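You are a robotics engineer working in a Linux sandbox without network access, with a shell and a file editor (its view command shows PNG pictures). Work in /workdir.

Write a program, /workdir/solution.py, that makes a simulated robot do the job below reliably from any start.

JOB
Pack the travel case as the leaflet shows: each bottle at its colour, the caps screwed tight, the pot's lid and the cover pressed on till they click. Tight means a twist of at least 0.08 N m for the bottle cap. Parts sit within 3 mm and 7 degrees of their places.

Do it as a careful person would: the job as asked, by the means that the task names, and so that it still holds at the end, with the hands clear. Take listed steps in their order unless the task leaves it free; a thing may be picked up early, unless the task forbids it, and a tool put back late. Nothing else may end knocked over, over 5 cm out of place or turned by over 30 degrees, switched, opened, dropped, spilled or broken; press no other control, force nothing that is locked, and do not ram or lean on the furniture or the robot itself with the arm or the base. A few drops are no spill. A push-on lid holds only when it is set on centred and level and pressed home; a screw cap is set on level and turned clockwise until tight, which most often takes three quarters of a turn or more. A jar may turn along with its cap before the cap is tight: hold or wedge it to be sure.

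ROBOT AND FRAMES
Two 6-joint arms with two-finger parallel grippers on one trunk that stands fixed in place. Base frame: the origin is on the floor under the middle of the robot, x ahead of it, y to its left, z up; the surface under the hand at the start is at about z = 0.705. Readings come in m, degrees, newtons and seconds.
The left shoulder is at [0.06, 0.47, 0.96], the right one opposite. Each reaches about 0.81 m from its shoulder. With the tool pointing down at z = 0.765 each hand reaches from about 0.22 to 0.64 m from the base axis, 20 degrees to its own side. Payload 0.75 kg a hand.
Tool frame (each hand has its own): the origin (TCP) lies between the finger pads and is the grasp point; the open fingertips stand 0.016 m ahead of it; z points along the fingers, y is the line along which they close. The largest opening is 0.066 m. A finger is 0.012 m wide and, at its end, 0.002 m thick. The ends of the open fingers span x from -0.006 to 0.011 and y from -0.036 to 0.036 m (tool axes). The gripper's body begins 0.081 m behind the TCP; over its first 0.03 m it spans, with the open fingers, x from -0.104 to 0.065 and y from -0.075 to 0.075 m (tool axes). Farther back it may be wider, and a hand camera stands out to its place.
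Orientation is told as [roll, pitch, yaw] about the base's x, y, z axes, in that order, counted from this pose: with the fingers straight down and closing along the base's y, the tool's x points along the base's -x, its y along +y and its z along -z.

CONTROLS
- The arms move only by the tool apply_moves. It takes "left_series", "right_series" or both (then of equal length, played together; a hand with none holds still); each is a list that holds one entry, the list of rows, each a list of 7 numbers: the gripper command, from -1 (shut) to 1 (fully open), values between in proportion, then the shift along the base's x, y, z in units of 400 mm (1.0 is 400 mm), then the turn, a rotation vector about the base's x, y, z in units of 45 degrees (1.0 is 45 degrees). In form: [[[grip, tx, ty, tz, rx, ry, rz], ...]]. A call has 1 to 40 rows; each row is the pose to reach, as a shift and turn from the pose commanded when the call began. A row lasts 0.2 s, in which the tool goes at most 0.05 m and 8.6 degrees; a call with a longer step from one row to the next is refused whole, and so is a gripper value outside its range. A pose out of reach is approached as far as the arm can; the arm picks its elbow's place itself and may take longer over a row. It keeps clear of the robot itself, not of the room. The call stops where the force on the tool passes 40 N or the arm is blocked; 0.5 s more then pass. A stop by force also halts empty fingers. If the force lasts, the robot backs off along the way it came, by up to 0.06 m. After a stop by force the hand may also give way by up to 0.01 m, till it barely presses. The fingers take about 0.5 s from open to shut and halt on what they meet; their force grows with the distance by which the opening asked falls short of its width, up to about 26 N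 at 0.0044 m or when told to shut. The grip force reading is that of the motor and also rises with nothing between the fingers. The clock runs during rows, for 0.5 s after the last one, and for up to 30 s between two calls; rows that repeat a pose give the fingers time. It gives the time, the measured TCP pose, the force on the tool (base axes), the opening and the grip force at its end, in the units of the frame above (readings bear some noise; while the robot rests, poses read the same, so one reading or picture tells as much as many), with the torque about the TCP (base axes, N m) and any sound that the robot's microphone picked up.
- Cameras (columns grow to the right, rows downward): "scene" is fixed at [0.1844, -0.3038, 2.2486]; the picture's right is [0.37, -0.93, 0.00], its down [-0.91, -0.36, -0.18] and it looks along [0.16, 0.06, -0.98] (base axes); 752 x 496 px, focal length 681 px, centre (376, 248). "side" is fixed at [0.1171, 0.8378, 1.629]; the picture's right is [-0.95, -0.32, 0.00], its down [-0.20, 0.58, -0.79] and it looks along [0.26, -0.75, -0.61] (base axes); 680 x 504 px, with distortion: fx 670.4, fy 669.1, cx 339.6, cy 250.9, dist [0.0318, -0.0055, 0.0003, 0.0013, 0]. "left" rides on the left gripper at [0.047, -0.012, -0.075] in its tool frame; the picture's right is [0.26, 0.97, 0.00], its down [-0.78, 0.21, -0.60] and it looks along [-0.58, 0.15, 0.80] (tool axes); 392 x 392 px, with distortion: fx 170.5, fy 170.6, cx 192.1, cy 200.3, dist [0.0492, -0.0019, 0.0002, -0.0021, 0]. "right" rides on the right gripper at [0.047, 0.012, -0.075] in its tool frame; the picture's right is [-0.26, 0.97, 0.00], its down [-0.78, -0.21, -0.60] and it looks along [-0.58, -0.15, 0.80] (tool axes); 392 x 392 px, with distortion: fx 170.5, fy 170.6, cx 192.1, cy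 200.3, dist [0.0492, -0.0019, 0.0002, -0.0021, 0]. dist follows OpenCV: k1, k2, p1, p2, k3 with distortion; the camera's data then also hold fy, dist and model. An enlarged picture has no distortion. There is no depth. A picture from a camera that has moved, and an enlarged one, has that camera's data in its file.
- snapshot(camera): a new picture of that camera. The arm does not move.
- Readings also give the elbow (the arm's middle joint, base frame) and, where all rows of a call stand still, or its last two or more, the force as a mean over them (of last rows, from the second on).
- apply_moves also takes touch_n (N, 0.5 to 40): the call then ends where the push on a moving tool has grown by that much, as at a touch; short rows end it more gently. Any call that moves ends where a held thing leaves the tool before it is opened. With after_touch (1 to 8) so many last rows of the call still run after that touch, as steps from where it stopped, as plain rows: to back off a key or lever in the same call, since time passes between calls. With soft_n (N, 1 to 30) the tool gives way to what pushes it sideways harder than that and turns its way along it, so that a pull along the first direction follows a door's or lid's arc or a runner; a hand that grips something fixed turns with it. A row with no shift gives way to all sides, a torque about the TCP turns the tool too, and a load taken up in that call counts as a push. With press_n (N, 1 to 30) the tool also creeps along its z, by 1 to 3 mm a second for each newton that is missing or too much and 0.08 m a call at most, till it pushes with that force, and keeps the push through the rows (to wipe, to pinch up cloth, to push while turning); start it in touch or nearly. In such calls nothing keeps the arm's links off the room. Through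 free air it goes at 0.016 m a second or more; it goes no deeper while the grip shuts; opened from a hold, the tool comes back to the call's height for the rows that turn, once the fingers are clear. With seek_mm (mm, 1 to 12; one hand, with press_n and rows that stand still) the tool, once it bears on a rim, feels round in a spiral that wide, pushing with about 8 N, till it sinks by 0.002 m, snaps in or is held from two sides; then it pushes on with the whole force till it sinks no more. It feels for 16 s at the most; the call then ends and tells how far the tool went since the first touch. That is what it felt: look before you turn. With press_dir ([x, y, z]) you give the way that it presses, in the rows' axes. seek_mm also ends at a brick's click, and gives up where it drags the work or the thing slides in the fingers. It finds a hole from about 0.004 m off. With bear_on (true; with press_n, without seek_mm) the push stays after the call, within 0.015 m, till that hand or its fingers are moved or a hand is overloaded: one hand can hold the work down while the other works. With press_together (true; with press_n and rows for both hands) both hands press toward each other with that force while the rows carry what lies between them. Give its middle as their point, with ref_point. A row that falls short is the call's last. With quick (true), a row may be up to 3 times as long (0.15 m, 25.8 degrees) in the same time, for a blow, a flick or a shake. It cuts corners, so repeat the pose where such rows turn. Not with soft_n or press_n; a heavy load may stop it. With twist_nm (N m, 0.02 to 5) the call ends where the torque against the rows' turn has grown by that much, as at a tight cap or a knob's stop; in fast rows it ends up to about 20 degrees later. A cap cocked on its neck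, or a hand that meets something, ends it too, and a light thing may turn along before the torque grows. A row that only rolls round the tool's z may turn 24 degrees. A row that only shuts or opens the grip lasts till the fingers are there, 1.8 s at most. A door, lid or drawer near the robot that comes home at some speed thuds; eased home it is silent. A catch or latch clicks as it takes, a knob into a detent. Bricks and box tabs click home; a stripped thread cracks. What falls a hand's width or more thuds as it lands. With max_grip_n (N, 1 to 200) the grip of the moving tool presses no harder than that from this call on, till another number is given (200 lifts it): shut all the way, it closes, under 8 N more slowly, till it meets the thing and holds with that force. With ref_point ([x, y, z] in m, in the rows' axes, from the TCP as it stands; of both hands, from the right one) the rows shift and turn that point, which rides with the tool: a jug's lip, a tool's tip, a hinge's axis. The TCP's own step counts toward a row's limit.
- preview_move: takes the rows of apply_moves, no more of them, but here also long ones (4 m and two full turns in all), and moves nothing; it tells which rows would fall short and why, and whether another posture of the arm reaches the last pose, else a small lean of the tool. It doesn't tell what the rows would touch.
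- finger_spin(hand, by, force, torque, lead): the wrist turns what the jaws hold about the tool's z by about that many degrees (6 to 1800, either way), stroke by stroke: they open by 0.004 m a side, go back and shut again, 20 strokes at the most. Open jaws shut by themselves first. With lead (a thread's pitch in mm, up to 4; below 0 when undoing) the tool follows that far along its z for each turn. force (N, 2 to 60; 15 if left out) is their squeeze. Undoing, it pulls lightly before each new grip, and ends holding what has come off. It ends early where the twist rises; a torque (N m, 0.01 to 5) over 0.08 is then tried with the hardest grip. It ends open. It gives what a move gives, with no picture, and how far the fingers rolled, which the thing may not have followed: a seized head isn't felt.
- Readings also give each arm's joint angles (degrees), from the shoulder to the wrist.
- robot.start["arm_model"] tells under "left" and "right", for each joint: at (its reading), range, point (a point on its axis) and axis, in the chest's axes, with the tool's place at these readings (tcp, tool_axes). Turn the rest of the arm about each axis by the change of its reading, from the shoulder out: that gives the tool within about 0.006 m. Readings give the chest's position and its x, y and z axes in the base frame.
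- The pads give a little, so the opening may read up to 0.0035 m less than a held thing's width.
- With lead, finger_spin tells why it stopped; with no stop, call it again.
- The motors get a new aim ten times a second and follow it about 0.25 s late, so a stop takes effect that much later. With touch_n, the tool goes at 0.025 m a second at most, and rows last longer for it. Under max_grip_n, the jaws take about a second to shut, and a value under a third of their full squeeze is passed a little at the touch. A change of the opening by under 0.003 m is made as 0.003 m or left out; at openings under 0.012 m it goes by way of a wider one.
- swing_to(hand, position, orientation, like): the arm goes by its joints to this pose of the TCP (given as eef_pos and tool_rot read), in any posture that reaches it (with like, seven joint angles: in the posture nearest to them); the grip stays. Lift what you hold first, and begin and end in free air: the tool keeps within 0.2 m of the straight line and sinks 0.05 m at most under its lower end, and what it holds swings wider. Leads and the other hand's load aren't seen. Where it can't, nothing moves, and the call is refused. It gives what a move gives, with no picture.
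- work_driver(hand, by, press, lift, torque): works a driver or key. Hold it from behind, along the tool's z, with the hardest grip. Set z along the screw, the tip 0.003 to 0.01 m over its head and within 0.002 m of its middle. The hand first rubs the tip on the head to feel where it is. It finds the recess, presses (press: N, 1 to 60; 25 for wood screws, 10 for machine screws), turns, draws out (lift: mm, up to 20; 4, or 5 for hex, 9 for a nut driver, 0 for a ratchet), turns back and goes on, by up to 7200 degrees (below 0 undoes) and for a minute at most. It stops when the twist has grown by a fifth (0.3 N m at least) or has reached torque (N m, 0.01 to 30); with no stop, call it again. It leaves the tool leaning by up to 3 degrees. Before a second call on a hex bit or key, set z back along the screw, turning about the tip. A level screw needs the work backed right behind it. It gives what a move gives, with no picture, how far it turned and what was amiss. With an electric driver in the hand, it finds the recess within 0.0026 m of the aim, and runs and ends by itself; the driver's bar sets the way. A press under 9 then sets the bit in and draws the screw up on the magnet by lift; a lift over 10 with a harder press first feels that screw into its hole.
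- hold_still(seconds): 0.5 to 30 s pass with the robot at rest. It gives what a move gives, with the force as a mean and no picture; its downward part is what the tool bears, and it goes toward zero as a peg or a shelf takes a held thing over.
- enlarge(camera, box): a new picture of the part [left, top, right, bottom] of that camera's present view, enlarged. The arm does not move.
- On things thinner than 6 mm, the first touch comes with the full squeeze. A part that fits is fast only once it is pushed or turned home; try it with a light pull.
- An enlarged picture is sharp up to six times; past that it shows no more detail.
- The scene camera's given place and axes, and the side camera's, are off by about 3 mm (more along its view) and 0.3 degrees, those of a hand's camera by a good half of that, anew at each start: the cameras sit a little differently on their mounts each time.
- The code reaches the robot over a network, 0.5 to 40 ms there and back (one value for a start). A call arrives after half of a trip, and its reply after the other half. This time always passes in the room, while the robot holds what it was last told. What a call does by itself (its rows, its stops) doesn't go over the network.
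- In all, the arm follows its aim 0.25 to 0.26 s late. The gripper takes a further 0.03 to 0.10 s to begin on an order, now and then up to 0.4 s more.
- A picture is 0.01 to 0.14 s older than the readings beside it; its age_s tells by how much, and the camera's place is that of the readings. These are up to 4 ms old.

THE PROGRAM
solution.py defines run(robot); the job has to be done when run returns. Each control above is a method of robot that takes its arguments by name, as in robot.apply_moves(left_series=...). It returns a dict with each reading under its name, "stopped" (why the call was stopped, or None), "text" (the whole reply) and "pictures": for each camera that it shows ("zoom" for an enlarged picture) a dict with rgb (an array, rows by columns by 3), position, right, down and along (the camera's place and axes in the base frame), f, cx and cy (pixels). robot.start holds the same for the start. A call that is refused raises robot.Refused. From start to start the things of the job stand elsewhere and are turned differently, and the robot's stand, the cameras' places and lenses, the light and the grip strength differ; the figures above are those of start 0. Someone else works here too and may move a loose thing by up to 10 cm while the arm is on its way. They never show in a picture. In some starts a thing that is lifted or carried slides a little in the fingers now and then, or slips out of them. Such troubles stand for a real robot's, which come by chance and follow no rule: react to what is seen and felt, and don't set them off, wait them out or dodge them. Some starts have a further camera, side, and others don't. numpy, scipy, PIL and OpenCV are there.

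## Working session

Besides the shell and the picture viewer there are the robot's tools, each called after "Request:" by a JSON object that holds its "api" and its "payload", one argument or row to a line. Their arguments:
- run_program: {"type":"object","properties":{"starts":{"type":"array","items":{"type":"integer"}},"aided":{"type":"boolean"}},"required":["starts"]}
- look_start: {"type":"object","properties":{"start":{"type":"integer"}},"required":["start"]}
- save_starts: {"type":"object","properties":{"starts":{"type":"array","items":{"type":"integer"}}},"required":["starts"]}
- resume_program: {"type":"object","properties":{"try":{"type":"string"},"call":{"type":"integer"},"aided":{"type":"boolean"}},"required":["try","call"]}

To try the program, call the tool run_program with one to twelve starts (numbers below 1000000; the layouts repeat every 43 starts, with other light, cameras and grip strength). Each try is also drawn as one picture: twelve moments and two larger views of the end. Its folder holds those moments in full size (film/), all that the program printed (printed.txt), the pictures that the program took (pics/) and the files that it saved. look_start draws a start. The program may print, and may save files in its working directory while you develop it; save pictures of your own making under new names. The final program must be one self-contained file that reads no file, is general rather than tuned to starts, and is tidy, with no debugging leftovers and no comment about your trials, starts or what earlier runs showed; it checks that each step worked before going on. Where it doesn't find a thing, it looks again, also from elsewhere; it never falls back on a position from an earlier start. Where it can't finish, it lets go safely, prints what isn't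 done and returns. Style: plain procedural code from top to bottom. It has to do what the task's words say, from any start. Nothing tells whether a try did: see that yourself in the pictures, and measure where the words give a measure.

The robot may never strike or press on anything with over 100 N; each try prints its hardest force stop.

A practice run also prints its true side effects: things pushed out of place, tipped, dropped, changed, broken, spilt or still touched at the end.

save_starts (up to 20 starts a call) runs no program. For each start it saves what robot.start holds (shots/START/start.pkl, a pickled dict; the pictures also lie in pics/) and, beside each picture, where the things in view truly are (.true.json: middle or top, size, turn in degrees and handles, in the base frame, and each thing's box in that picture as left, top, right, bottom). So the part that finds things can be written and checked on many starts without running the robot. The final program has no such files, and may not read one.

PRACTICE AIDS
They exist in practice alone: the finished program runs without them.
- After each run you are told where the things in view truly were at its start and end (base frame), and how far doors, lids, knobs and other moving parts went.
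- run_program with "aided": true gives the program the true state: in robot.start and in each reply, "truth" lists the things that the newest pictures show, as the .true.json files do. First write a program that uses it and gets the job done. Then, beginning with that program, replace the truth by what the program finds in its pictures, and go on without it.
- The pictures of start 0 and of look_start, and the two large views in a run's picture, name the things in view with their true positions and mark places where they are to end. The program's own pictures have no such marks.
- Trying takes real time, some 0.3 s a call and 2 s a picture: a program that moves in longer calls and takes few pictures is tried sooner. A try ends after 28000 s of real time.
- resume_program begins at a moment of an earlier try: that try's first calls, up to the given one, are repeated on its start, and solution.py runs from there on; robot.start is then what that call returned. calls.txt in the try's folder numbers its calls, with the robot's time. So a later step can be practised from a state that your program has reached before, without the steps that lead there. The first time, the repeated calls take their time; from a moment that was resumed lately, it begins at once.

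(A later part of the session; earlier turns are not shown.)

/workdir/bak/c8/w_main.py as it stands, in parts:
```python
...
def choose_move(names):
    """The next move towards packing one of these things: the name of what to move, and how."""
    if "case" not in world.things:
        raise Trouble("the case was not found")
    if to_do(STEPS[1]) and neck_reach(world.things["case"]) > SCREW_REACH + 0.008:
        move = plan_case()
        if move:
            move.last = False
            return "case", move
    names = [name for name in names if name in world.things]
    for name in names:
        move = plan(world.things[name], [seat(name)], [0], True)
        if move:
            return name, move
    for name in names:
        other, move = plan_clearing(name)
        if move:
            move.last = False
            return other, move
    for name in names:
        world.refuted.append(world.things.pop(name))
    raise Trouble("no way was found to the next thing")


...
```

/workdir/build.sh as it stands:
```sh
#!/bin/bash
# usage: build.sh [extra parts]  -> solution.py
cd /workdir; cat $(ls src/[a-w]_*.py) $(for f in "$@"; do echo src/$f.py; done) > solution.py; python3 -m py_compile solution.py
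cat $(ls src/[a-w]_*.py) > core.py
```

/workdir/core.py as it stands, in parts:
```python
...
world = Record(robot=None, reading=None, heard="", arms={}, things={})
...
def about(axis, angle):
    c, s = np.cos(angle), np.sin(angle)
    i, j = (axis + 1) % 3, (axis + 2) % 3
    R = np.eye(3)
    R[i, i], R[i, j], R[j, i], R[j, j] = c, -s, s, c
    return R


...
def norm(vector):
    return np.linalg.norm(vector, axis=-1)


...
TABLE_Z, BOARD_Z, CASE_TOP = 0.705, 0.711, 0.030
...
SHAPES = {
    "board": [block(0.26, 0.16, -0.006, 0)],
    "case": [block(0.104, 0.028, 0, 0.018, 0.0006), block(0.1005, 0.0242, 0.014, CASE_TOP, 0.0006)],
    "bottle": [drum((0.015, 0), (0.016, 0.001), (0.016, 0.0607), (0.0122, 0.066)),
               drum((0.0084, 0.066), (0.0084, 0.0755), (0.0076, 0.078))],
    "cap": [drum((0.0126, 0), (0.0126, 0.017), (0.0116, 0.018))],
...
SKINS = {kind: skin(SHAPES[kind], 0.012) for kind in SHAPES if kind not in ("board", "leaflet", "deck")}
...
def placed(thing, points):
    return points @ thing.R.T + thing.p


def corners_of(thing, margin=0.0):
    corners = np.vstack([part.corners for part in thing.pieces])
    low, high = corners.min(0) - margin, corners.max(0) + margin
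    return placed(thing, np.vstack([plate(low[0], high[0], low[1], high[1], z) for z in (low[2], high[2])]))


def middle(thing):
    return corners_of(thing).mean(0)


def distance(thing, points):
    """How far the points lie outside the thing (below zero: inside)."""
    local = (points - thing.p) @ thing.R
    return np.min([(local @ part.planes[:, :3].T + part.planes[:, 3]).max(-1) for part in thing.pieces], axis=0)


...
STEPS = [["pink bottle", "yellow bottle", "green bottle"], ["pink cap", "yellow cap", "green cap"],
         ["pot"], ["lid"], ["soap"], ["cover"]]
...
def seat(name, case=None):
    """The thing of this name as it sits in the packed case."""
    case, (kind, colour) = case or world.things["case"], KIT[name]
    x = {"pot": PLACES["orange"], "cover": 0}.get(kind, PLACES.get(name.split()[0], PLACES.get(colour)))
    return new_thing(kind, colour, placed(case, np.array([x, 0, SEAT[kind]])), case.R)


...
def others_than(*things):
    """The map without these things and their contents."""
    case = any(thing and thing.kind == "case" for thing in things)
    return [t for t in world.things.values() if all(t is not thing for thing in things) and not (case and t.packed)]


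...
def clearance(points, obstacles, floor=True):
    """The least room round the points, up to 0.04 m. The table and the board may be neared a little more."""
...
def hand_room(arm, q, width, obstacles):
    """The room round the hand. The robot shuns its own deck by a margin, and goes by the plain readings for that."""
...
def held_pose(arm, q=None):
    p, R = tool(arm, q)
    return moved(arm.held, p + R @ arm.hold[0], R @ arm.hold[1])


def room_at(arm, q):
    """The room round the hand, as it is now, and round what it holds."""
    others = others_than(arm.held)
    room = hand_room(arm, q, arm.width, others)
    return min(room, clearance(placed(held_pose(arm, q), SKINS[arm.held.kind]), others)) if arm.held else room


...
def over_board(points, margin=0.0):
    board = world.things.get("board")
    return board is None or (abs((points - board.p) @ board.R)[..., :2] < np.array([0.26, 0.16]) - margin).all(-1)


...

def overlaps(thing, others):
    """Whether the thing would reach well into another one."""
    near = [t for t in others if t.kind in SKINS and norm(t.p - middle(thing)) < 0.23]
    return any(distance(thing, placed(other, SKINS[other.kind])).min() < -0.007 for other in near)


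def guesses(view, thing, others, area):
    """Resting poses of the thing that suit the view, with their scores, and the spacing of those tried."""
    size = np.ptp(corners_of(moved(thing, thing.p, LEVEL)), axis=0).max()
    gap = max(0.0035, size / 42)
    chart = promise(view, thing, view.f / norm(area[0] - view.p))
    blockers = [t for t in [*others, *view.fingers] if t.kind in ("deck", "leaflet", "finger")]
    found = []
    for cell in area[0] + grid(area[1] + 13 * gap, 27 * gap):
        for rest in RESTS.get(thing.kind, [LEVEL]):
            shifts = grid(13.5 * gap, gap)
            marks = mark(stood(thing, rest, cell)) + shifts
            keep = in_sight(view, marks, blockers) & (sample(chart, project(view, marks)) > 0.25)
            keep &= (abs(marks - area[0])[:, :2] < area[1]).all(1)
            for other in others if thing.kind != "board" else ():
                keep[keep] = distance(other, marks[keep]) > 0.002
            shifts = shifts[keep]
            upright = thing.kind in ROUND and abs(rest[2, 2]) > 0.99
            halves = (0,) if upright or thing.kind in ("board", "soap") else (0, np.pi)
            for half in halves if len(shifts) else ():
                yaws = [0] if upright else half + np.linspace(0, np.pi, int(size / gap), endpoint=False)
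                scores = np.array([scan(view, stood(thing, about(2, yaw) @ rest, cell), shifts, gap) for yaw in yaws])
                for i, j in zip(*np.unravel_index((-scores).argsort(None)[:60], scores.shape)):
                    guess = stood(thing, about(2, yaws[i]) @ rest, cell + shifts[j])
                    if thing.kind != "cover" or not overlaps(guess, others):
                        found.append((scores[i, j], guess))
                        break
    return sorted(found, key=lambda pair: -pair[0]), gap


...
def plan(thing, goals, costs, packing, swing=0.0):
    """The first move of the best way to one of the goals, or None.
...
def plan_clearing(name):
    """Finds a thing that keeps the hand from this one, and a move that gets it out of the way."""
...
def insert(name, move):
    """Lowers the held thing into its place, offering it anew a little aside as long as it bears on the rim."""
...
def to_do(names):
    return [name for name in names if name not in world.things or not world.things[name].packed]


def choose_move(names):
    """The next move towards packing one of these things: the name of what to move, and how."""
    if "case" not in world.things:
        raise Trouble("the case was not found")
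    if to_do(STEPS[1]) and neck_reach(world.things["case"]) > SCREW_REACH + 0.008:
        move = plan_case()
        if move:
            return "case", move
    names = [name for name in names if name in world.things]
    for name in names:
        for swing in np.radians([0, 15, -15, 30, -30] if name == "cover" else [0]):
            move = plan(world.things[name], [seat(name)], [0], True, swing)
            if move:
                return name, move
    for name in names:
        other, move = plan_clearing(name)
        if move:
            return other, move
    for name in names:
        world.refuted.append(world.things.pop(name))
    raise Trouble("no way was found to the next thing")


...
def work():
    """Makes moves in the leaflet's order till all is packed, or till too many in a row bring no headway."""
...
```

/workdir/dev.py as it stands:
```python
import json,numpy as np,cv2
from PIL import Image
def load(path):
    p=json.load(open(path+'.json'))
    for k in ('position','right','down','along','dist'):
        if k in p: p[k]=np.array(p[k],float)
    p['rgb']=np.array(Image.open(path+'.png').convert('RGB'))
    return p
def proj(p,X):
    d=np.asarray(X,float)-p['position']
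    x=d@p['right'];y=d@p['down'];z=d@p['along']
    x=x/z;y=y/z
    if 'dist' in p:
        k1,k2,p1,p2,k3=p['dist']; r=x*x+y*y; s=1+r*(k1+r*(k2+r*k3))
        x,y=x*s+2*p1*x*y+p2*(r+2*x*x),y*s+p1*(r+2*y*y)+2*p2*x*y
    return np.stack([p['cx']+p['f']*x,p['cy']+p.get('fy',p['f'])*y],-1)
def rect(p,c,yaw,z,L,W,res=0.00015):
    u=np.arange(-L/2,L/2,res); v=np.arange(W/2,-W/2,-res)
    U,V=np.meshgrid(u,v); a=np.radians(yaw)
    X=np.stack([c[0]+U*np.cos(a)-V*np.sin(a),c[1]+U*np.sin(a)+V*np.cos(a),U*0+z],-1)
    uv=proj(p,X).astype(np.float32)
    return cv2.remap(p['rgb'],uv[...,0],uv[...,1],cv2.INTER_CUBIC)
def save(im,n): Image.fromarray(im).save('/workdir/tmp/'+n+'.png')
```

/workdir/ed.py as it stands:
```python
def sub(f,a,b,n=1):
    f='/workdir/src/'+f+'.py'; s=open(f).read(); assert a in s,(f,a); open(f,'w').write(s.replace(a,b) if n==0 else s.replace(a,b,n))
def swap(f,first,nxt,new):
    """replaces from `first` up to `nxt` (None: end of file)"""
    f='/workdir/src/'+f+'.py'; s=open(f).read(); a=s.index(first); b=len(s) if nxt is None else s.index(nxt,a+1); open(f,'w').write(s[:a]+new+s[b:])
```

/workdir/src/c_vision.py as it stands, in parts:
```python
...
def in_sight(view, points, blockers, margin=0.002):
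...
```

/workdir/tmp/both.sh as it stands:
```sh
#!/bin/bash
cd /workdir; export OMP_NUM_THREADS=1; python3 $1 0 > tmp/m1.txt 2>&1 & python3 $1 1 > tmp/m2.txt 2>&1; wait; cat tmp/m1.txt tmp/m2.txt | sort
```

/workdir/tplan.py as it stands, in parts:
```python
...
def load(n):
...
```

View /workdir/tmp/a.png

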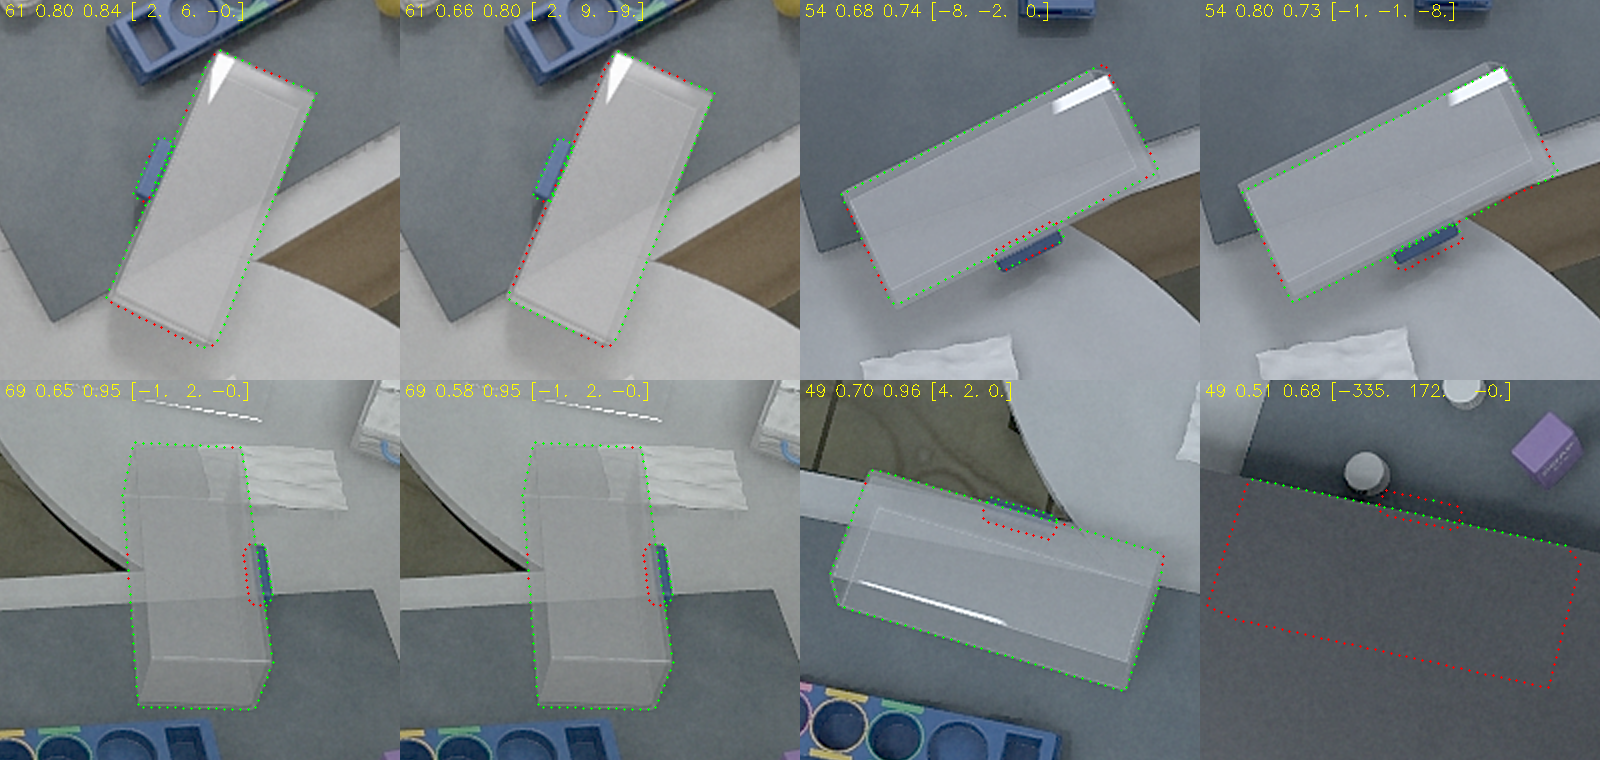

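```bash
cd /workdir; cat > tmp/e4.py <<'E'
import sys; sys.path.insert(0,'/workdir')
from ed import *
sub('g_find','''                    if thing.kind != "cover" or not overlaps(guess, others):
''','''                    if thing.kind != "cover" or is_possible(view, guess, others):
''')
swap('g_find','def overlaps(','def guesses(','''def is_possible(view, cover, others):
    """Whether the cover could be seen to lie so: it reaches into no other thing, nor under the robot's deck."""
    near = [t for t in others if t.kind in SKINS and norm(t.p - middle(cover)) < 0.23]
    return in_sight(view, middle(cover)[None], [world.things["deck"]])[0] and all(
        distance(cover, placed(other, SKINS[other.kind])).min() > -0.007 for other in near)


''')
E
python3 tmp/e4.py; ./build.sh x_dev; cat tplan.py; cat > tmp/mc.py <<'E'
import sys; sys.path.insert(0,'/workdir')
from mock import *
import mock
S.log=lambda *a:(a[0]=='PLAN' and a[1] in('cover','case') and mock.OUT.append('<%s %s %s sw%.0f>'%(a[1][:2],a[2],''.join('%s%d '%w[:2] for w in a[3]),np.degrees(a[-1]))))
for n in (range(int(sys.argv[1]),42,2) if len(sys.argv)==2 else map(int,sys.argv[1:])):
    T=load(n); mock.OUT=[]; c=world.things['cover']; b=world.things['board']
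    off=(abs((corners_of(c)-b.p)@b.R)[:,:2]-[.26,.16]).max()
    try:
        S.STEPS=[[k for k in names if k in T] for names in STEPS]; work()
    except StopIteration: pass
    print('%02d'%n,'off%.0f'%(off*100),' '.join(o for o in mock.OUT if o[0] in '<!R'),'FAIL'*bool(to_do(sum(S.STEPS,[]))),flush=True)
E
tmp/both.sh tmp/mc.py | cut -c1-200
```

```text
from dv import *
S.DEBUG='-v' in sys.argv
ORDER=['pink bottle','yellow bottle','green bottle','pink cap','yellow cap','green cap','pot','lid','soap','cover']
def load(n):
    st=start(n); wake(Fake(st)); T=world.things; v=world.cameras['scene']; caps=['pink cap','yellow cap','green cap']
    for t in true_things(truth(n)):
        name=caps.pop(0) if t.kind=='cap' else t.colour+' bottle' if t.kind=='bottle' else t.kind
        T[name]=t
    if 'leaflet' not in T: T['leaflet']=new_thing('leaflet','white',T['board'].p+[0,-.51,-.006],about(2,np.radians(-108)))
    for name,t in T.items():
        if t.kind=='bottle' and t.R[2,2]<.5:
            c=middle(t); z=-t.R[:,2]*np.sign(t.R[0,2]+t.R[1,2]*1e-9)*0+t.R[:,2]; R=about(2,np.arctan2(z[1],z[0]))@ON_FACE; T[name]=moved(t,c-R[:,2]*.039,R)
    return T
if __name__=='__main__':
  for n in [int(a) for a in sys.argv[1:] if a!='-v']:
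    T=load(n); t0=time.time(); out=[]
    r=neck_reach(T['case'])
    if r>SCREW_REACH+.008:
        m=plan_case()
        if m is None: out.append('CASE-NONE')
        else: out.append('case %.0f->%.0f d%.0f a%.0f'%(r*1e3,neck_reach(m.goal)*1e3,norm(m.goal.p-T['case'].p)*1e3,np.degrees(norm(turn_between(m.goal.R,T['case'].R))))); T['case']=m.goal
    for name in ORDER:
        if name not in T: out.append(name+'?'); continue
        s=''
        for k in range(6):
            m=plan(T[name],[seat(name)],[0],True)
            if m is None: s+='NONE'; break
            s+=m.arm.name[0]+('%.0f'%(m.width*1e3) if name=='cover' else ''); T[name]=m.goal
            if m.last: break
        T[name]=seat(name); T[name].packed=True; out.append(s)
    print(n,'%.0fs'%(time.time()-t0),' '.join(out),flush=True)
00 off5 <ca 7.6 r6  sw0> <co 19.8 r37 l18 r3  sw0> <ca 8.3 r6  sw0> <co 19.8 r37 r13 r3  sw0> <co 9.2 r13 r3  sw0> <co 4.0 r3  sw0> 
01 off2 <ca 6.4 r7  sw0> <co 9.7 r20 r3  sw0> <co 4.0 r3  sw0> 
02 off-1 <co 4.0 r3  sw0> 
03 off4 <ca 11.0 r8  sw0> <co 19.3 r9 l6  sw0> <co 7.8 l6  sw0> 
04 off5 <ca 7.1 r6  sw0> <co 13.5 r22 r3  sw0> RRT1s <co 4.0 r3  sw0> 
05 off-1 <co 6.3 r1  sw0> 
06 off3 <co 13.1 r23 r3  sw0> <co 4.0 r3  sw0> 
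07 off8 <ca 10.0 r8  sw0> <co 11.6 r20 r4  sw0> <co 4.5 r4  sw0> 
08 off4 <co 24.9 r41 r20 r3  sw15> <co 9.3 r20 r3  sw0> RRT1s <co 4.0 r3  sw0> 
09 off3 <co 29.8 r32 r22 r3  sw0> <co 11.5 r22 r3  sw0> <co 4.0 r3  sw0> 
10 off3 <ca 12.1 r36  sw0> RRT1s <co 30.6 r31 l13 l1  sw0> <co 11.4 l13 l1  sw0> <co 6.3 l1  sw0> 
11 off6 <co 30.6 r31 r8 r3  sw-15> <co 13.0 r8 r3  sw0> <co 4.0 r3  sw0> 
12 off8 <ca 6.3 r8  sw0> RRT1s <co 30.4 r33 l13 r5  sw0> <co 11.0 l13 r5  sw0> <co 5.5 r5  sw0> 
13 off8 <ca 10.8 r8  sw0> <co 12.8 r21 r4  sw0> <co 5.0 r4  sw0> 
14 off10 <ca 6.4 r7  sw0> <co 23.5 r39 r21 r3  sw0> <co 10.5 r21 r3  sw0> <co 4.0 r3  sw0> 
15 off3 <ca 11.9 r8  sw0> <co 20.5 r25 r19 r4  sw0> <co 9.7 r19 r4  sw0> <co 4.5 r4  sw0> 
16 off4 <ca 6.3 r7  sw0> <co 24.4 r25 r23 r3  sw0> <co 13.1 r23 r3  sw0> <co 4.0 r3  sw0> 
17 off8 <ca 8.8 r5  sw0> <co 11.9 r22 r3  sw0> <co 4.0 r3  sw0> 
18 off7 <ca 6.4 r7  sw0> <co 10.8 r13 r3  sw0> <co 4.0 r3  sw0> 
19 off0 <ca 8.9 r6  sw0> <co 26.4 r27 l17 r5  sw0> <co 10.9 l17 r5  sw0> <co 5.7 r5  sw0> 
20 off5 <co 19.9 r7 r6  sw0> <co 6.1 r6  sw0> 
21 off-1 <ca 8.6 r6  sw0> <co 4.7 r3  sw0> RRT1s 
22 off11 <ca 7.7 l5  sw0> <co 14.3 r23 l5  sw0> <co 5.8 l5  sw0> 
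23 off-1 <ca 8.4 r5  sw0> <co 7.2 r1  sw0> 
24 off12 <ca 6.5 r6  sw0> <co 9.3 r20 r3  sw0> <co 4.0 r3  sw0> 
25 off-1 <ca 12.7 r11  sw0> <co 6.3 r1  sw0> 
26 off11 <co 10.2 r21 r3  sw0> <co 4.0 r3  sw0> 
27 off3 <ca 6.8 r7  sw0> <co 9.6 r11 r3  sw0> <co 4.0 r3  sw0> 
28 off13 <co 22.9 l28 l18 l3  sw0> <ca 8.7 l6  sw0> <co 23.0 l28 l11 l3  sw0> <co 9.3 l11 l3  sw0> <co 4.0 l3  sw0> 
29 off11 <ca 7.3 r5  sw0> <co 22.4 r32 l13 r5  sw0> <co 10.5 l13 r5  sw0> <co 5.3 r5  sw0> 
30 off11 <ca 8.8 r6  sw0> <co 15.4 r22 r3  sw0> RRT1s <co 4.3 r3  sw0> 
31 off5 <ca 9.7 l2  sw0> <co 27.4 r35 r20 l4  sw0> <co 11.2 r20 l4  sw0> RRT1s <co 4.8 l4  sw0> 
32 off-2 <ca 14.1 l16  sw0> <co 20.5 r25 r12 l3  sw0> <co 9.3 r12 l3  sw0> RRT1s <co 4.0 l3  sw0> 
33 off8 <co 14.4 r7 r3  sw0> <co 4.0 r3  sw0> 
34 off-1 <co 4.0 r3  sw0> 
35 off12 <co 25.7 r25 r21 r3  sw-15> <co 10.4 r21 r3  sw0> <co 4.0 r3  sw0> 
36 off3 <ca 9.9 r37  sw0> <co 47.6 r25 r40 l13 r5  sw0> <co 24.3 r40 l13 r5  sw0> <co 10.5 l13 r5  sw0> <co 5.3 r5  sw0> 
37 off2 <co 9.9 r11 r4  sw0> <co 4.6 r4  sw0> 
38 off4 <ca 9.3 l8  sw0> <co 25.1 r29 r20 r2  sw0> <co 11.1 r20 r2  sw0> <co 5.6 r2  sw0> 
39 off1 <co 11.5 r21 r4  sw0> <co 4.5 r4  sw0> 
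40 off11 <ca 12.0 l2  sw0> <co 23.1 r37 l11 l3  sw0> <co 9.6 l11 l3  sw0> <co 4.2 l3  sw0> 
41 off7 <ca 9.5 r8  sw0> <co 9.9 r11 r3  sw0> <co 4.0 r3  sw0> 
```

```bash
cd /workdir; cat > tmp/e5.py <<'E'
import sys; sys.path.insert(0,'/workdir')
from ed import *
sub('w_main','''        for swing in np.radians([0, 15, -15, 30, -30] if name == "cover" else [0]):
            move = plan(world.things[name], [seat(name)], [0], True, swing)
            if move:
                return name, move
    for name in names:
        other, move = plan_clearing(name)
        if move:
            return other, move
''','''        move = plan(world.things[name], [seat(name)], [0], True)
        if move:
            return name, move
    for name in names:
        other, move = plan_clearing(name)
        if move:
            return other, move
    for swing in np.radians([15, -15, 30, -30]) if "cover" in names else ():
        move = plan(world.things["cover"], [seat("cover")], [0], True, swing)
        if move:
            return "cover", move
''')
sub('e_route','''    """The room round the hand, as it is now, and round what it holds."""
    others = others_than(arm.held)
    room = hand_room(arm, q, arm.width, others)
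    return min(room, clearance(placed(held_pose(arm, q), SKINS[arm.held.kind]), others)) if arm.held else room
''','''    """The room round the hand, as it is now, and round what it holds. Away from the board, flat things may lie about."""
    others = others_than(arm.held)
    room = hand_room(arm, q, arm.width, others)
    if not arm.held:
        return room
    points = placed(held_pose(arm, q), SKINS[arm.held.kind])
    return min(room, clearance(points, others), *(points[~over_board(points, -0.05), 2] - TABLE_Z - 0.02))
''')
E
python3 tmp/e5.py; ./build.sh x_dev; tmp/both.sh tmp/mc.py | cut -c1-200 | grep -E "^(08|11|35|28|00|36)|FAIL|!|sw[^0]"; cat > tmp/t35.py <<'E'
import sys; sys.path.insert(0,'/workdir')
from dv import *
S.DEBUG=True
for f in sys.argv[1:]:
    vars(world).update(pickle.load(open(f'runs/{f}.pkl','rb')))
    for t in world.things.values(): t.pieces=SHAPES[t.kind]
    t0=time.time(); name,m=choose_move(['cover']); print(name,m.goal.p-world.things[name].p,time.time()-t0)
E
OMP_NUM_THREADS=1 python3 tmp/t35.py 035_start35/state_827
```

```text
00 off5 <ca 7.6 r6  sw0> <co 19.8 r37 l18 r3  sw0> <ca 8.3 r6  sw0> <co 19.8 r37 r13 r3  sw0> <co 9.2 r13 r3  sw0> <co 4.0 r3  sw0> 
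08 off4 <co 20.4 r37 r18 r3  sw0> <ca 6.5 r7  sw0> <co 20.4 r37 r18 r3  sw0> <co 9.2 r18 r3  sw0> <co 4.0 r3  sw0> 
11 off6 <co 20.0 r37 r18 r3  sw0> <ca 7.8 r6  sw0> <co 20.0 r37 l12 r3  sw0> <co 9.2 l12 r3  sw0> <co 4.0 r3  sw0> 
28 off13 <co 22.9 l28 l18 l3  sw0> <ca 8.7 l6  sw0> <co 23.0 l28 l11 l3  sw0> <co 9.3 l11 l3  sw0> <co 4.0 l3  sw0> 
35 off12 <co 24.3 r39 r18 r3  sw0> <ca 7.3 r7  sw0> <co 24.4 r39 r12 r3  sw0> <co 9.2 r12 r3  sw0> <co 4.0 r3  sw0> 
36 off3 <ca 9.9 r37  sw0> <co 47.6 r25 r40 l13 r5  sw0> <co 24.3 r40 l13 r5  sw0> <co 10.5 l13 r5  sw0> <co 5.3 r5  sw0> 
PLAN cover 24.0 [('r', 40, 41, -18), ('r', 18, 44, -33), ('r', 3, 41, -12)] 40 0.0
PLAN case 7.3 [('r', 7, 30, 0)] 2 0.0
case [-0.11  0.12 -0.  ] 2.492612361907959
```

```bash
cd /workdir && cat build.sh && wc -l src/* && ls runs | tail -15
```

```text
#!/bin/bash
# usage: build.sh [extra parts]  -> solution.py
cd /workdir; cat $(ls src/[a-w]_*.py) $(for f in "$@"; do echo src/$f.py; done) > solution.py; python3 -m py_compile solution.py
cat $(ls src/[a-w]_*.py) > core.py
  207 src/a_arm.py
  165 src/b_shapes.py
  228 src/c_vision.py
  173 src/e_route.py
   92 src/f_calib.py
  304 src/g_find.py
  228 src/h_plan.py
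  362 src/i_handle.py
  110 src/w_main.py
   51 src/x_dev.py
   33 src/x_exp.py
   24 src/x_flip.py
   15 src/x_mosaic.py
 1992 total
034_start68
034_start69
034_start70
035_start30
035_start31
035_start32
035_start33
035_start34
035_start35
035_start36
035_start37
035_start38
035_start39
035_start40
035_start41
```

```bash
cd /workdir && cat src/a_arm.py src/b_shapes.py
```

```text
"""Packs the travel case: bottles, caps, pot, lid, soap and cover, in the leaflet's order."""
from types import SimpleNamespace as Record

import cv2
import numpy as np
from scipy.spatial import ConvexHull
from scipy.spatial.transform import Rotation

# ---------------------------------------------------------------- arm model

UP = np.array([0.0, 0.0, 1.0])
DOWN = np.diag([-1.0, 1.0, -1.0])
FLANGE = np.array([[0, 0, 1.0], [0, 1, 0], [-1, 0, 0]])
UPPER, UPPER_BEND = np.hypot(0.05955, 0.3), np.arctan2(0.05955, 0.3)
FORE, HAND = 0.3, 0.1997
LOW = np.radians([-170, -100, 24, -173, 10, -173])
HIGH = np.radians([170, 69.5, 170, 173, 122, 173])
SLACK = np.radians([0.11, 1.1, 0.33, 0.03, 0.1, 0.14])    # how far friction lets a joint trail
STIFFNESS = np.array([43.0, 265, 227, 11, 37, 11])          # N m per radian
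FULL_OPEN = 0.066
PINCH = np.array([0.0, 0.0, 0.011])    # where the fingers hold a thing, in the tool's frame

world = Record(robot=None, reading=None, heard="", arms={}, things={})


class Trouble(Exception):
    """A step did not work out."""


def turn(vector):
    return Rotation.from_rotvec(vector).as_matrix()


def about(axis, angle):
    c, s = np.cos(angle), np.sin(angle)
    i, j = (axis + 1) % 3, (axis + 2) % 3
    R = np.eye(3)
    R[i, i], R[i, j], R[j, i], R[j, j] = c, -s, s, c
    return R


def turn_between(R0, R1):
    return Rotation.from_matrix(R1 @ R0.T).as_rotvec()


def norm(vector):
    return np.linalg.norm(vector, axis=-1)


def chain(arm, q):
    """Tool position, tool axes, Jacobian and joint places of the ideal arm."""
    A = about(2, q[0])
    B = A @ about(1, q[1] + q[2] - np.pi / 2)
    C = B @ about(0, q[3])
    D = C @ about(1, q[4])
    R = D @ about(0, q[5]) @ FLANGE
    elbow = arm.shoulder + A @ about(1, q[1] + UPPER_BEND)[:, 2] * UPPER
    wrist = elbow + FORE * B[:, 0]
    p = wrist + HAND * R[:, 2]
    axes = np.array([UP, A[:, 1], A[:, 1], B[:, 0], C[:, 1], D[:, 0]])
    places = np.array([arm.shoulder, arm.shoulder, elbow, wrist, wrist, wrist])
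    return p, R, np.hstack([np.cross(axes, p - places), axes]).T, places


def tool(arm, q=None):
    """The true pose of the tool at these joint readings (default: the present ones)."""
    p, R = chain(arm, (arm.q if q is None else q) + arm.error[:6])[:2]
    return p + arm.error[6:], R


def solve(arm, p, R):
    """The joint readings that give these true tool poses; nan where one is out of reach."""
    x, y, z = np.moveaxis(p - arm.error[6:] - HAND * R[..., 2] - arm.shoulder, -1, 0)
    bend = np.arccos(np.clip((x * x + y * y + z * z - UPPER ** 2 - FORE ** 2) / (2 * UPPER * FORE), -1, 1))
    lean = np.arctan2(np.hypot(x, y), z) - np.arctan2(FORE * np.sin(bend), UPPER + FORE * np.cos(bend))
    waist = np.arctan2(y, x)
    c, s = np.cos(waist)[..., None], np.sin(waist)[..., None]
    outward, sideways = c * R[..., 0, :] + s * R[..., 1, :], c * R[..., 1, :] - s * R[..., 0, :]
    c, s = np.cos(lean + bend)[..., None], np.sin(lean + bend)[..., None]
    along, below = s * outward + c * R[..., 2, :], c * outward - s * R[..., 2, :]
    q = np.stack([waist, lean - UPPER_BEND, bend + UPPER_BEND, np.arctan2(sideways[..., 2], below[..., 2]),
                  np.arccos(np.clip(along[..., 2], -1, 1)), np.arctan2(along[..., 1], -along[..., 0])], -1)
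    q -= arm.error[:6]
    return np.where(((q > LOW) & (q < HIGH)).all(-1, keepdims=True), q, np.nan)


def joints(arm, p, R):
    q = solve(arm, p, R)
    return None if np.isnan(q[0]) else q


def line(arm, start, end, gap=0.01):
    """Joint readings along the straight way between two tool poses, or None."""
    spin = turn_between(start[1], end[1])
    count = int(max(norm(end[0] - start[0]) / gap, norm(spin) / 0.1)) + 1
    way = [joints(arm, start[0] + (end[0] - start[0]) * s, turn(spin * s) @ start[1])
           for s in np.arange(count + 1) / count]
    if any(q is None for q in way) or abs(np.diff(way, axis=0)).max() > 0.6:
        return None
    return way[1:]


# ---------------------------------------------------------------- moving

def take_reading(reading):
    """Keeps a reply; the coarse joint angles are sharpened with the finer tool position."""
    world.reading = reading
    world.heard += str(reading.get("heard") or "")
    for arm in world.arms.values():
        q = np.radians(np.delete(reading[arm.name + "_joint angles"], 2)) * arm.signs
        p, _, J, _ = chain(arm, q)
        J = J[:3]
        arm.q = q + J.T @ np.linalg.solve(J @ J.T + 0.004 * np.eye(3), reading[arm.name + "_eef_pos"] - p)
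        arm.width = reading[arm.name + "_width"]
    return reading


def command_for(arm, q):
    """The joint command under which the arm rests at q: it makes up for sag, friction and push."""
    sag = np.radians([0, -0.8, 0.2, 0, -0.4, 0] + np.sin(q[1] + UPPER_BEND) * np.array([0, -0.85, -0.95, 0, 0.6, 0]))
    return q + sag + SLACK * arm.slack + arm.trim + arm.push


def play(arm, commands, pace=0.04, rest=0, **options):
    """Sends joint commands as rows. False if the robot stopped them or the arm fell short of them."""
    steps = [arm.command]
    for q in commands:
        (p0, R0), (p1, R1) = chain(arm, steps[-1])[:2], chain(arm, q)[:2]
        spin = max(norm(turn_between(R0, R1)), abs(q - steps[-1]).max())
        steps += list(np.linspace(steps[-1], q, int(1.15 * max(norm(p1 - p0) / pace, spin / 0.15)) + 2)[1:])
    steps += steps[-1:] * rest
    grip = 2 * arm.opening / FULL_OPEN - 1
    for first in range(0, len(steps) - 1, 40):
        batch = steps[first:first + 41]
        (p0, R0), *poses = [chain(arm, q)[:2] for q in batch]
        rows = [[grip, *((p - p0) / 0.4), *(np.degrees(turn_between(R0, R)) / 45)] for p, R in poses]
        take_reading(world.robot.apply_moves(**{arm.name + "_series": [np.array(rows).tolist()]}, **options))
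        arm.command = batch[-1]
        if world.reading["stopped"] or abs(arm.command - arm.push - arm.q).max() > 0.17:
            log('HALT', len(rows), np.degrees(arm.command), np.degrees(arm.q), [l[:300] for l in world.reading['text'].split('\n') if not l.startswith(('left', 'right', 'chest', 'time')) or 'short' in l]) if 'torque grew' not in str(world.reading['stopped']) else 0  #D
            lose_track(arm)
            return False
    return True


def lose_track(arm):
    """After the robot has changed the command by itself, takes it to be where the arm rests."""
    arm.slack, arm.trim, arm.push = np.zeros((3, 6))
    arm.goal, arm.command, arm.tracked = arm.q, command_for(arm, arm.q), False


def regain_track(arm):
    """In free air, sets the command to a known pose close by."""
    if not arm.tracked:
        p, R = chain(arm, arm.command)[:2]
        take_reading(world.robot.swing_to(
            hand=arm.name, position=p.tolist(), like=list(world.reading[arm.name + "_joint angles"]),
            orientation=Rotation.from_matrix(R @ DOWN).as_euler("xyz", degrees=True).tolist()))
        arm.trim, arm.tracked = np.zeros(6), True


def follow(arm, way, **options):
    """Leads the joints through a list of readings, taking up each joint's slack as it turns round."""
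    commands = []
    for q in way:
        before = arm.slack
        arm.slack = np.where(abs(q - arm.goal) > 5e-4, np.sign(q - arm.goal), before)
        if not commands and arm.slack[1] != before[1]:
            commands.append(command_for(arm, arm.goal))
        arm.goal = q
        commands.append(command_for(arm, q))
    return play(arm, commands, **options)


def miss(arm):
    """By how much the tool misses its goal: shift and turn."""
    (p, R), (p1, R1) = tool(arm), tool(arm, arm.goal)
    return np.r_[p1 - p, turn_between(R, R1)]


def settle(arm, across=0.0006, height=0.0015, tilt=0.012, tries=10):
    """Corrects the arm, by the wrist where that will do, till its fingertips or what they hold are at the goal."""
    point = arm.hold[0] if arm.held else PINCH
    weight = 1 / np.array([across, across, height, tilt, tilt, tilt])
    for _ in range(tries):
        error, (_, R, J, _) = miss(arm), chain(arm, arm.q)
        error[:3] += np.cross(error[3:], R @ point)
        J[:3] += np.cross(J[3:].T, R @ point).T
        if norm(error[:2]) < across and abs(error[2]) < height and norm(error[3:]) < tilt:
            return
        J, error = J * weight[:, None], error * weight
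        step = np.linalg.solve(J.T @ J + np.diag([150.0, 300, 100, 50, 50, 50]) ** 2, J.T @ error)
        wanted = abs(step) > np.radians([0.05, 0.08, 0.12, 0.1, 0.1, 0.2])
        arm.slack = np.where(wanted, np.sign(step), arm.slack)
        arm.trim = arm.trim + 0.85 * step
        play(arm, [command_for(arm, arm.goal)])


def set_opening(arm, opening, **options):
    arm.opening = float(np.clip(opening, 0, FULL_OPEN))
    play(arm, [arm.command], rest=3, **options)


def set_push(arm, force, seconds=1.0):
    """Loads the soft joints so that a tool in touch pushes with this force and keeps its tilt."""
    arm.push = chain(arm, arm.q)[2][:3].T @ force / STIFFNESS
    return play(arm, list(np.linspace(arm.command, command_for(arm, arm.goal), int(seconds / 0.2) + 1)[1:]))

# ---------------------------------------------------------------- shapes
# A thing is a pose (origin: middle of its foot) and a few convex pieces.

TABLE_Z, BOARD_Z, CASE_TOP = 0.705, 0.711, 0.030


def ring(radius, z, count=32):
    angle = np.arange(count) * 2 * np.pi / count
    return np.c_[radius * np.cos(angle), radius * np.sin(angle), np.full(count, z)]


def plate(x0, x1, y0, y1, z):
    return np.array([[x0, y0, z], [x1, y0, z], [x1, y1, z], [x0, y1, z]])


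def piece(*sections):
    corners = np.unique(np.vstack(sections), axis=0)
    hull = ConvexHull(corners)
    return Record(corners=corners, faces=corners[hull.simplices], planes=np.unique(hull.equations.round(7), axis=0))


def skin(pieces, gap):
    """Points about `gap` apart on the surface of the pieces."""
    points = []
    for face in np.vstack([part.faces for part in pieces]):
        n = int(norm(face - np.roll(face, 1, 0)).max() / gap * 1.5) + 1
        points += [np.array([i, j, n - i - j]) @ face / n for i in range(n + 1) for j in range(n + 1 - i)]
    corners = np.vstack([part.corners for part in pieces])
    points = np.vstack([corners, points])
    keep = np.unique((points / gap).round(), axis=0, return_index=True)[1]
    return points[np.union1d(keep, np.arange(len(corners)))]


def block(half_x, half_y, z0, z1, bevel=0.0):
    return piece(*(plate(x - half_x, half_x - x, y - half_y, half_y - y, height)
                   for x, y, z in bevel * (1 - np.eye(3)) for height in (z0 + z, z1 - z)))


def drum(*profile):
    return piece(*(ring(radius, z) for radius, z in profile))


SHEET = np.array([[x, y, z] for x in (-0.21, 0.21) for y, z in ((-0.0965, 0), (0.0565, 0.265))])
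SHAPES = {
    "board": [block(0.26, 0.16, -0.006, 0)],
    "case": [block(0.104, 0.028, 0, 0.018, 0.0006), block(0.1005, 0.0242, 0.014, CASE_TOP, 0.0006)],
    "bottle": [drum((0.015, 0), (0.016, 0.001), (0.016, 0.0607), (0.0122, 0.066)),
               drum((0.0084, 0.066), (0.0084, 0.0755), (0.0076, 0.078))],
    "cap": [drum((0.0126, 0), (0.0126, 0.017), (0.0116, 0.018))],
    "pot": [drum((0.017, 0), (0.019, 0.002), (0.019, 0.028)), drum((0.016, 0.028), (0.016, 0.034), (0.0146, 0.036))],
    "lid": [drum((0.019, 0), (0.019, 0.0123), (0.0183, 0.013))],
    "soap": [block(0.011, 0.018, 0, 0.056, 0.0013)],
    "cover": [piece(plate(-0.104, 0.104, -0.028, 0.028, 0), block(0.104, 0.028, 0, 0.0823, 0.002).corners),
              block(0.025, 0.007, 0.082, 0.096, 0.002)],
    "leaflet": [piece(SHEET, plate(-0.21, 0.21, -0.0965, 0.0965, 0))],
    "deck": [block(0.17, 0.62, -0.07, 0)],
}
PLACES = {"pink": -0.079, "yellow": -0.041, "green": -0.003, "orange": 0.039, "purple": 0.080}

# The finger on the +y side with its inner face at y = 0: blade and mount.
FINGER = [piece(plate(-0.0018, 0.008, 0, 0.0019, 0.016), plate(-0.023, 0.0206, 0.0057, 0.0277, -0.045)),
          piece(plate(-0.023, 0.021, 0.005, 0.028, -0.043), plate(-0.026, 0.03, 0.002, 0.04, -0.056),
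                plate(-0.026, 0.03, 0.002, 0.04, -0.081))]
# The gripper's rail, the bracket on either side of it and the wrist.
PALM = [piece(*(plate(-0.03, 0.035, -0.075, 0.075, z) for z in (-0.081, -0.108))),
        piece(*(plate(0.03, 0.066, -0.035, 0.035, z) for z in (-0.072, -0.112))),
        piece(plate(-0.062, -0.06, -0.024, 0.024, -0.112), plate(-0.106, -0.102, -0.024, 0.024, -0.094),
              plate(-0.12, -0.03, -0.027, 0.027, -0.14)),
        block(0.032, 0.036, -0.23, -0.108)]
FINGER_SKIN, PALM_SKIN = np.vstack([skin(FINGER[:1], 0.006), skin(FINGER[1:], 0.015)]), skin(PALM, 0.018)
SKINS = {kind: skin(SHAPES[kind], 0.012) for kind in SHAPES if kind not in ("board", "leaflet", "deck")}


def new_thing(kind, colour, p, R):
    return Record(kind=kind, colour=colour, p=np.array(p, float), R=R, pieces=SHAPES[kind], packed=False)


def moved(thing, p, R):
    return Record(**{**vars(thing), "p": p, "R": R})


def fingers(p, R, width):
    """The two fingers of a tool at this pose, as things."""
    return [Record(kind="finger", colour="dark", p=p + side * R[:, 1] * width / 2, R=R * [1, side, 1], pieces=FINGER)
            for side in (1, -1)]


def placed(thing, points):
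    return points @ thing.R.T + thing.p


def corners_of(thing, margin=0.0):
    corners = np.vstack([part.corners for part in thing.pieces])
    low, high = corners.min(0) - margin, corners.max(0) + margin
    return placed(thing, np.vstack([plate(low[0], high[0], low[1], high[1], z) for z in (low[2], high[2])]))


def middle(thing):
    return corners_of(thing).mean(0)


def distance(thing, points):
    """How far the points lie outside the thing (below zero: inside)."""
    local = (points - thing.p) @ thing.R
    return np.min([(local @ part.planes[:, :3].T + part.planes[:, 3]).max(-1) for part in thing.pieces], axis=0)


def hides(thing, eye, points, margin):
    """Which points the thing, grown by the margin, hides from the eye."""
    start, rays = (eye - thing.p) @ thing.R, (points - eye) @ thing.R
    hidden = np.zeros(len(points), bool)
    for part in thing.pieces:
        rate = rays @ part.planes[:, :3].T
        crossing = (margin - part.planes[:, 3] - part.planes[:, :3] @ start) / (rate + 1e-12)
        enter = np.where(rate < 0, crossing, 0).max(1)
        hidden |= (enter < np.where(rate >= 0, crossing, 9).min(1)) & (enter < 1)
    return hidden



# ---------------------------------------------------------------- the map

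KIT = {"case": ("case", "blue"), "cover": ("cover", "clear"), "pink bottle": ("bottle", "pink"),
       "yellow bottle": ("bottle", "yellow"), "green bottle": ("bottle", "green"), "soap": ("soap", "purple"),
       "lid": ("lid", "orange"), "pot": ("pot", "white"),
       "pink cap": ("cap", "white"), "yellow cap": ("cap", "white"), "green cap": ("cap", "white")}
STEPS = [["pink bottle", "yellow bottle", "green bottle"], ["pink cap", "yellow cap", "green cap"],
         ["pot"], ["lid"], ["soap"], ["cover"]]
HOSTS = {"pink cap": "pink bottle", "yellow cap": "yellow bottle", "green cap": "green bottle", "lid": "pot"}
THREAD = 0.006    # how far a cap goes down as it is screwed on
# Over the board: the foot of a packed thing, where it first meets its place, and where it waits above it.
SEAT = {"bottle": 0.006, "cap": 0.072, "pot": 0.018, "lid": 0.046, "soap": 0.010, "cover": 0.018}
MOUTH = {"bottle": CASE_TOP, "cap": 0.084, "pot": CASE_TOP, "lid": 0.054, "soap": CASE_TOP, "cover": CASE_TOP}
HOVER = {"bottle": 0.055, "cap": 0.129, "pot": 0.055, "lid": 0.105, "soap": 0.055, "cover": 0.102}


def seat(name, case=None):
    """The thing of this name as it sits in the packed case."""
    case, (kind, colour) = case or world.things["case"], KIT[name]
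    x = {"pot": PLACES["orange"], "cover": 0}.get(kind, PLACES.get(name.split()[0], PLACES.get(colour)))
    return new_thing(kind, colour, placed(case, np.array([x, 0, SEAT[kind]])), case.R)


def packed(name):
    return Record(**{**vars(seat(name)), "packed": True})


def contents(thing):
    """What is packed in the thing, if it is the case."""
    return [seat(name, thing) for name, other in world.things.items() if other.packed and thing.kind == "case"]


def others_than(*things):
    """The map without these things and their contents."""
    case = any(thing and thing.kind == "case" for thing in things)
    return [t for t in world.things.values() if all(t is not thing for thing in things) and not (case and t.packed)]


def enter(name, thing):
    """Puts a thing on the map; what is packed goes along with the case."""
    world.things[name] = thing
    for other, content in list(world.things.items()) if name == "case" else ():
        if content.packed:
            world.things[other] = packed(other)
```

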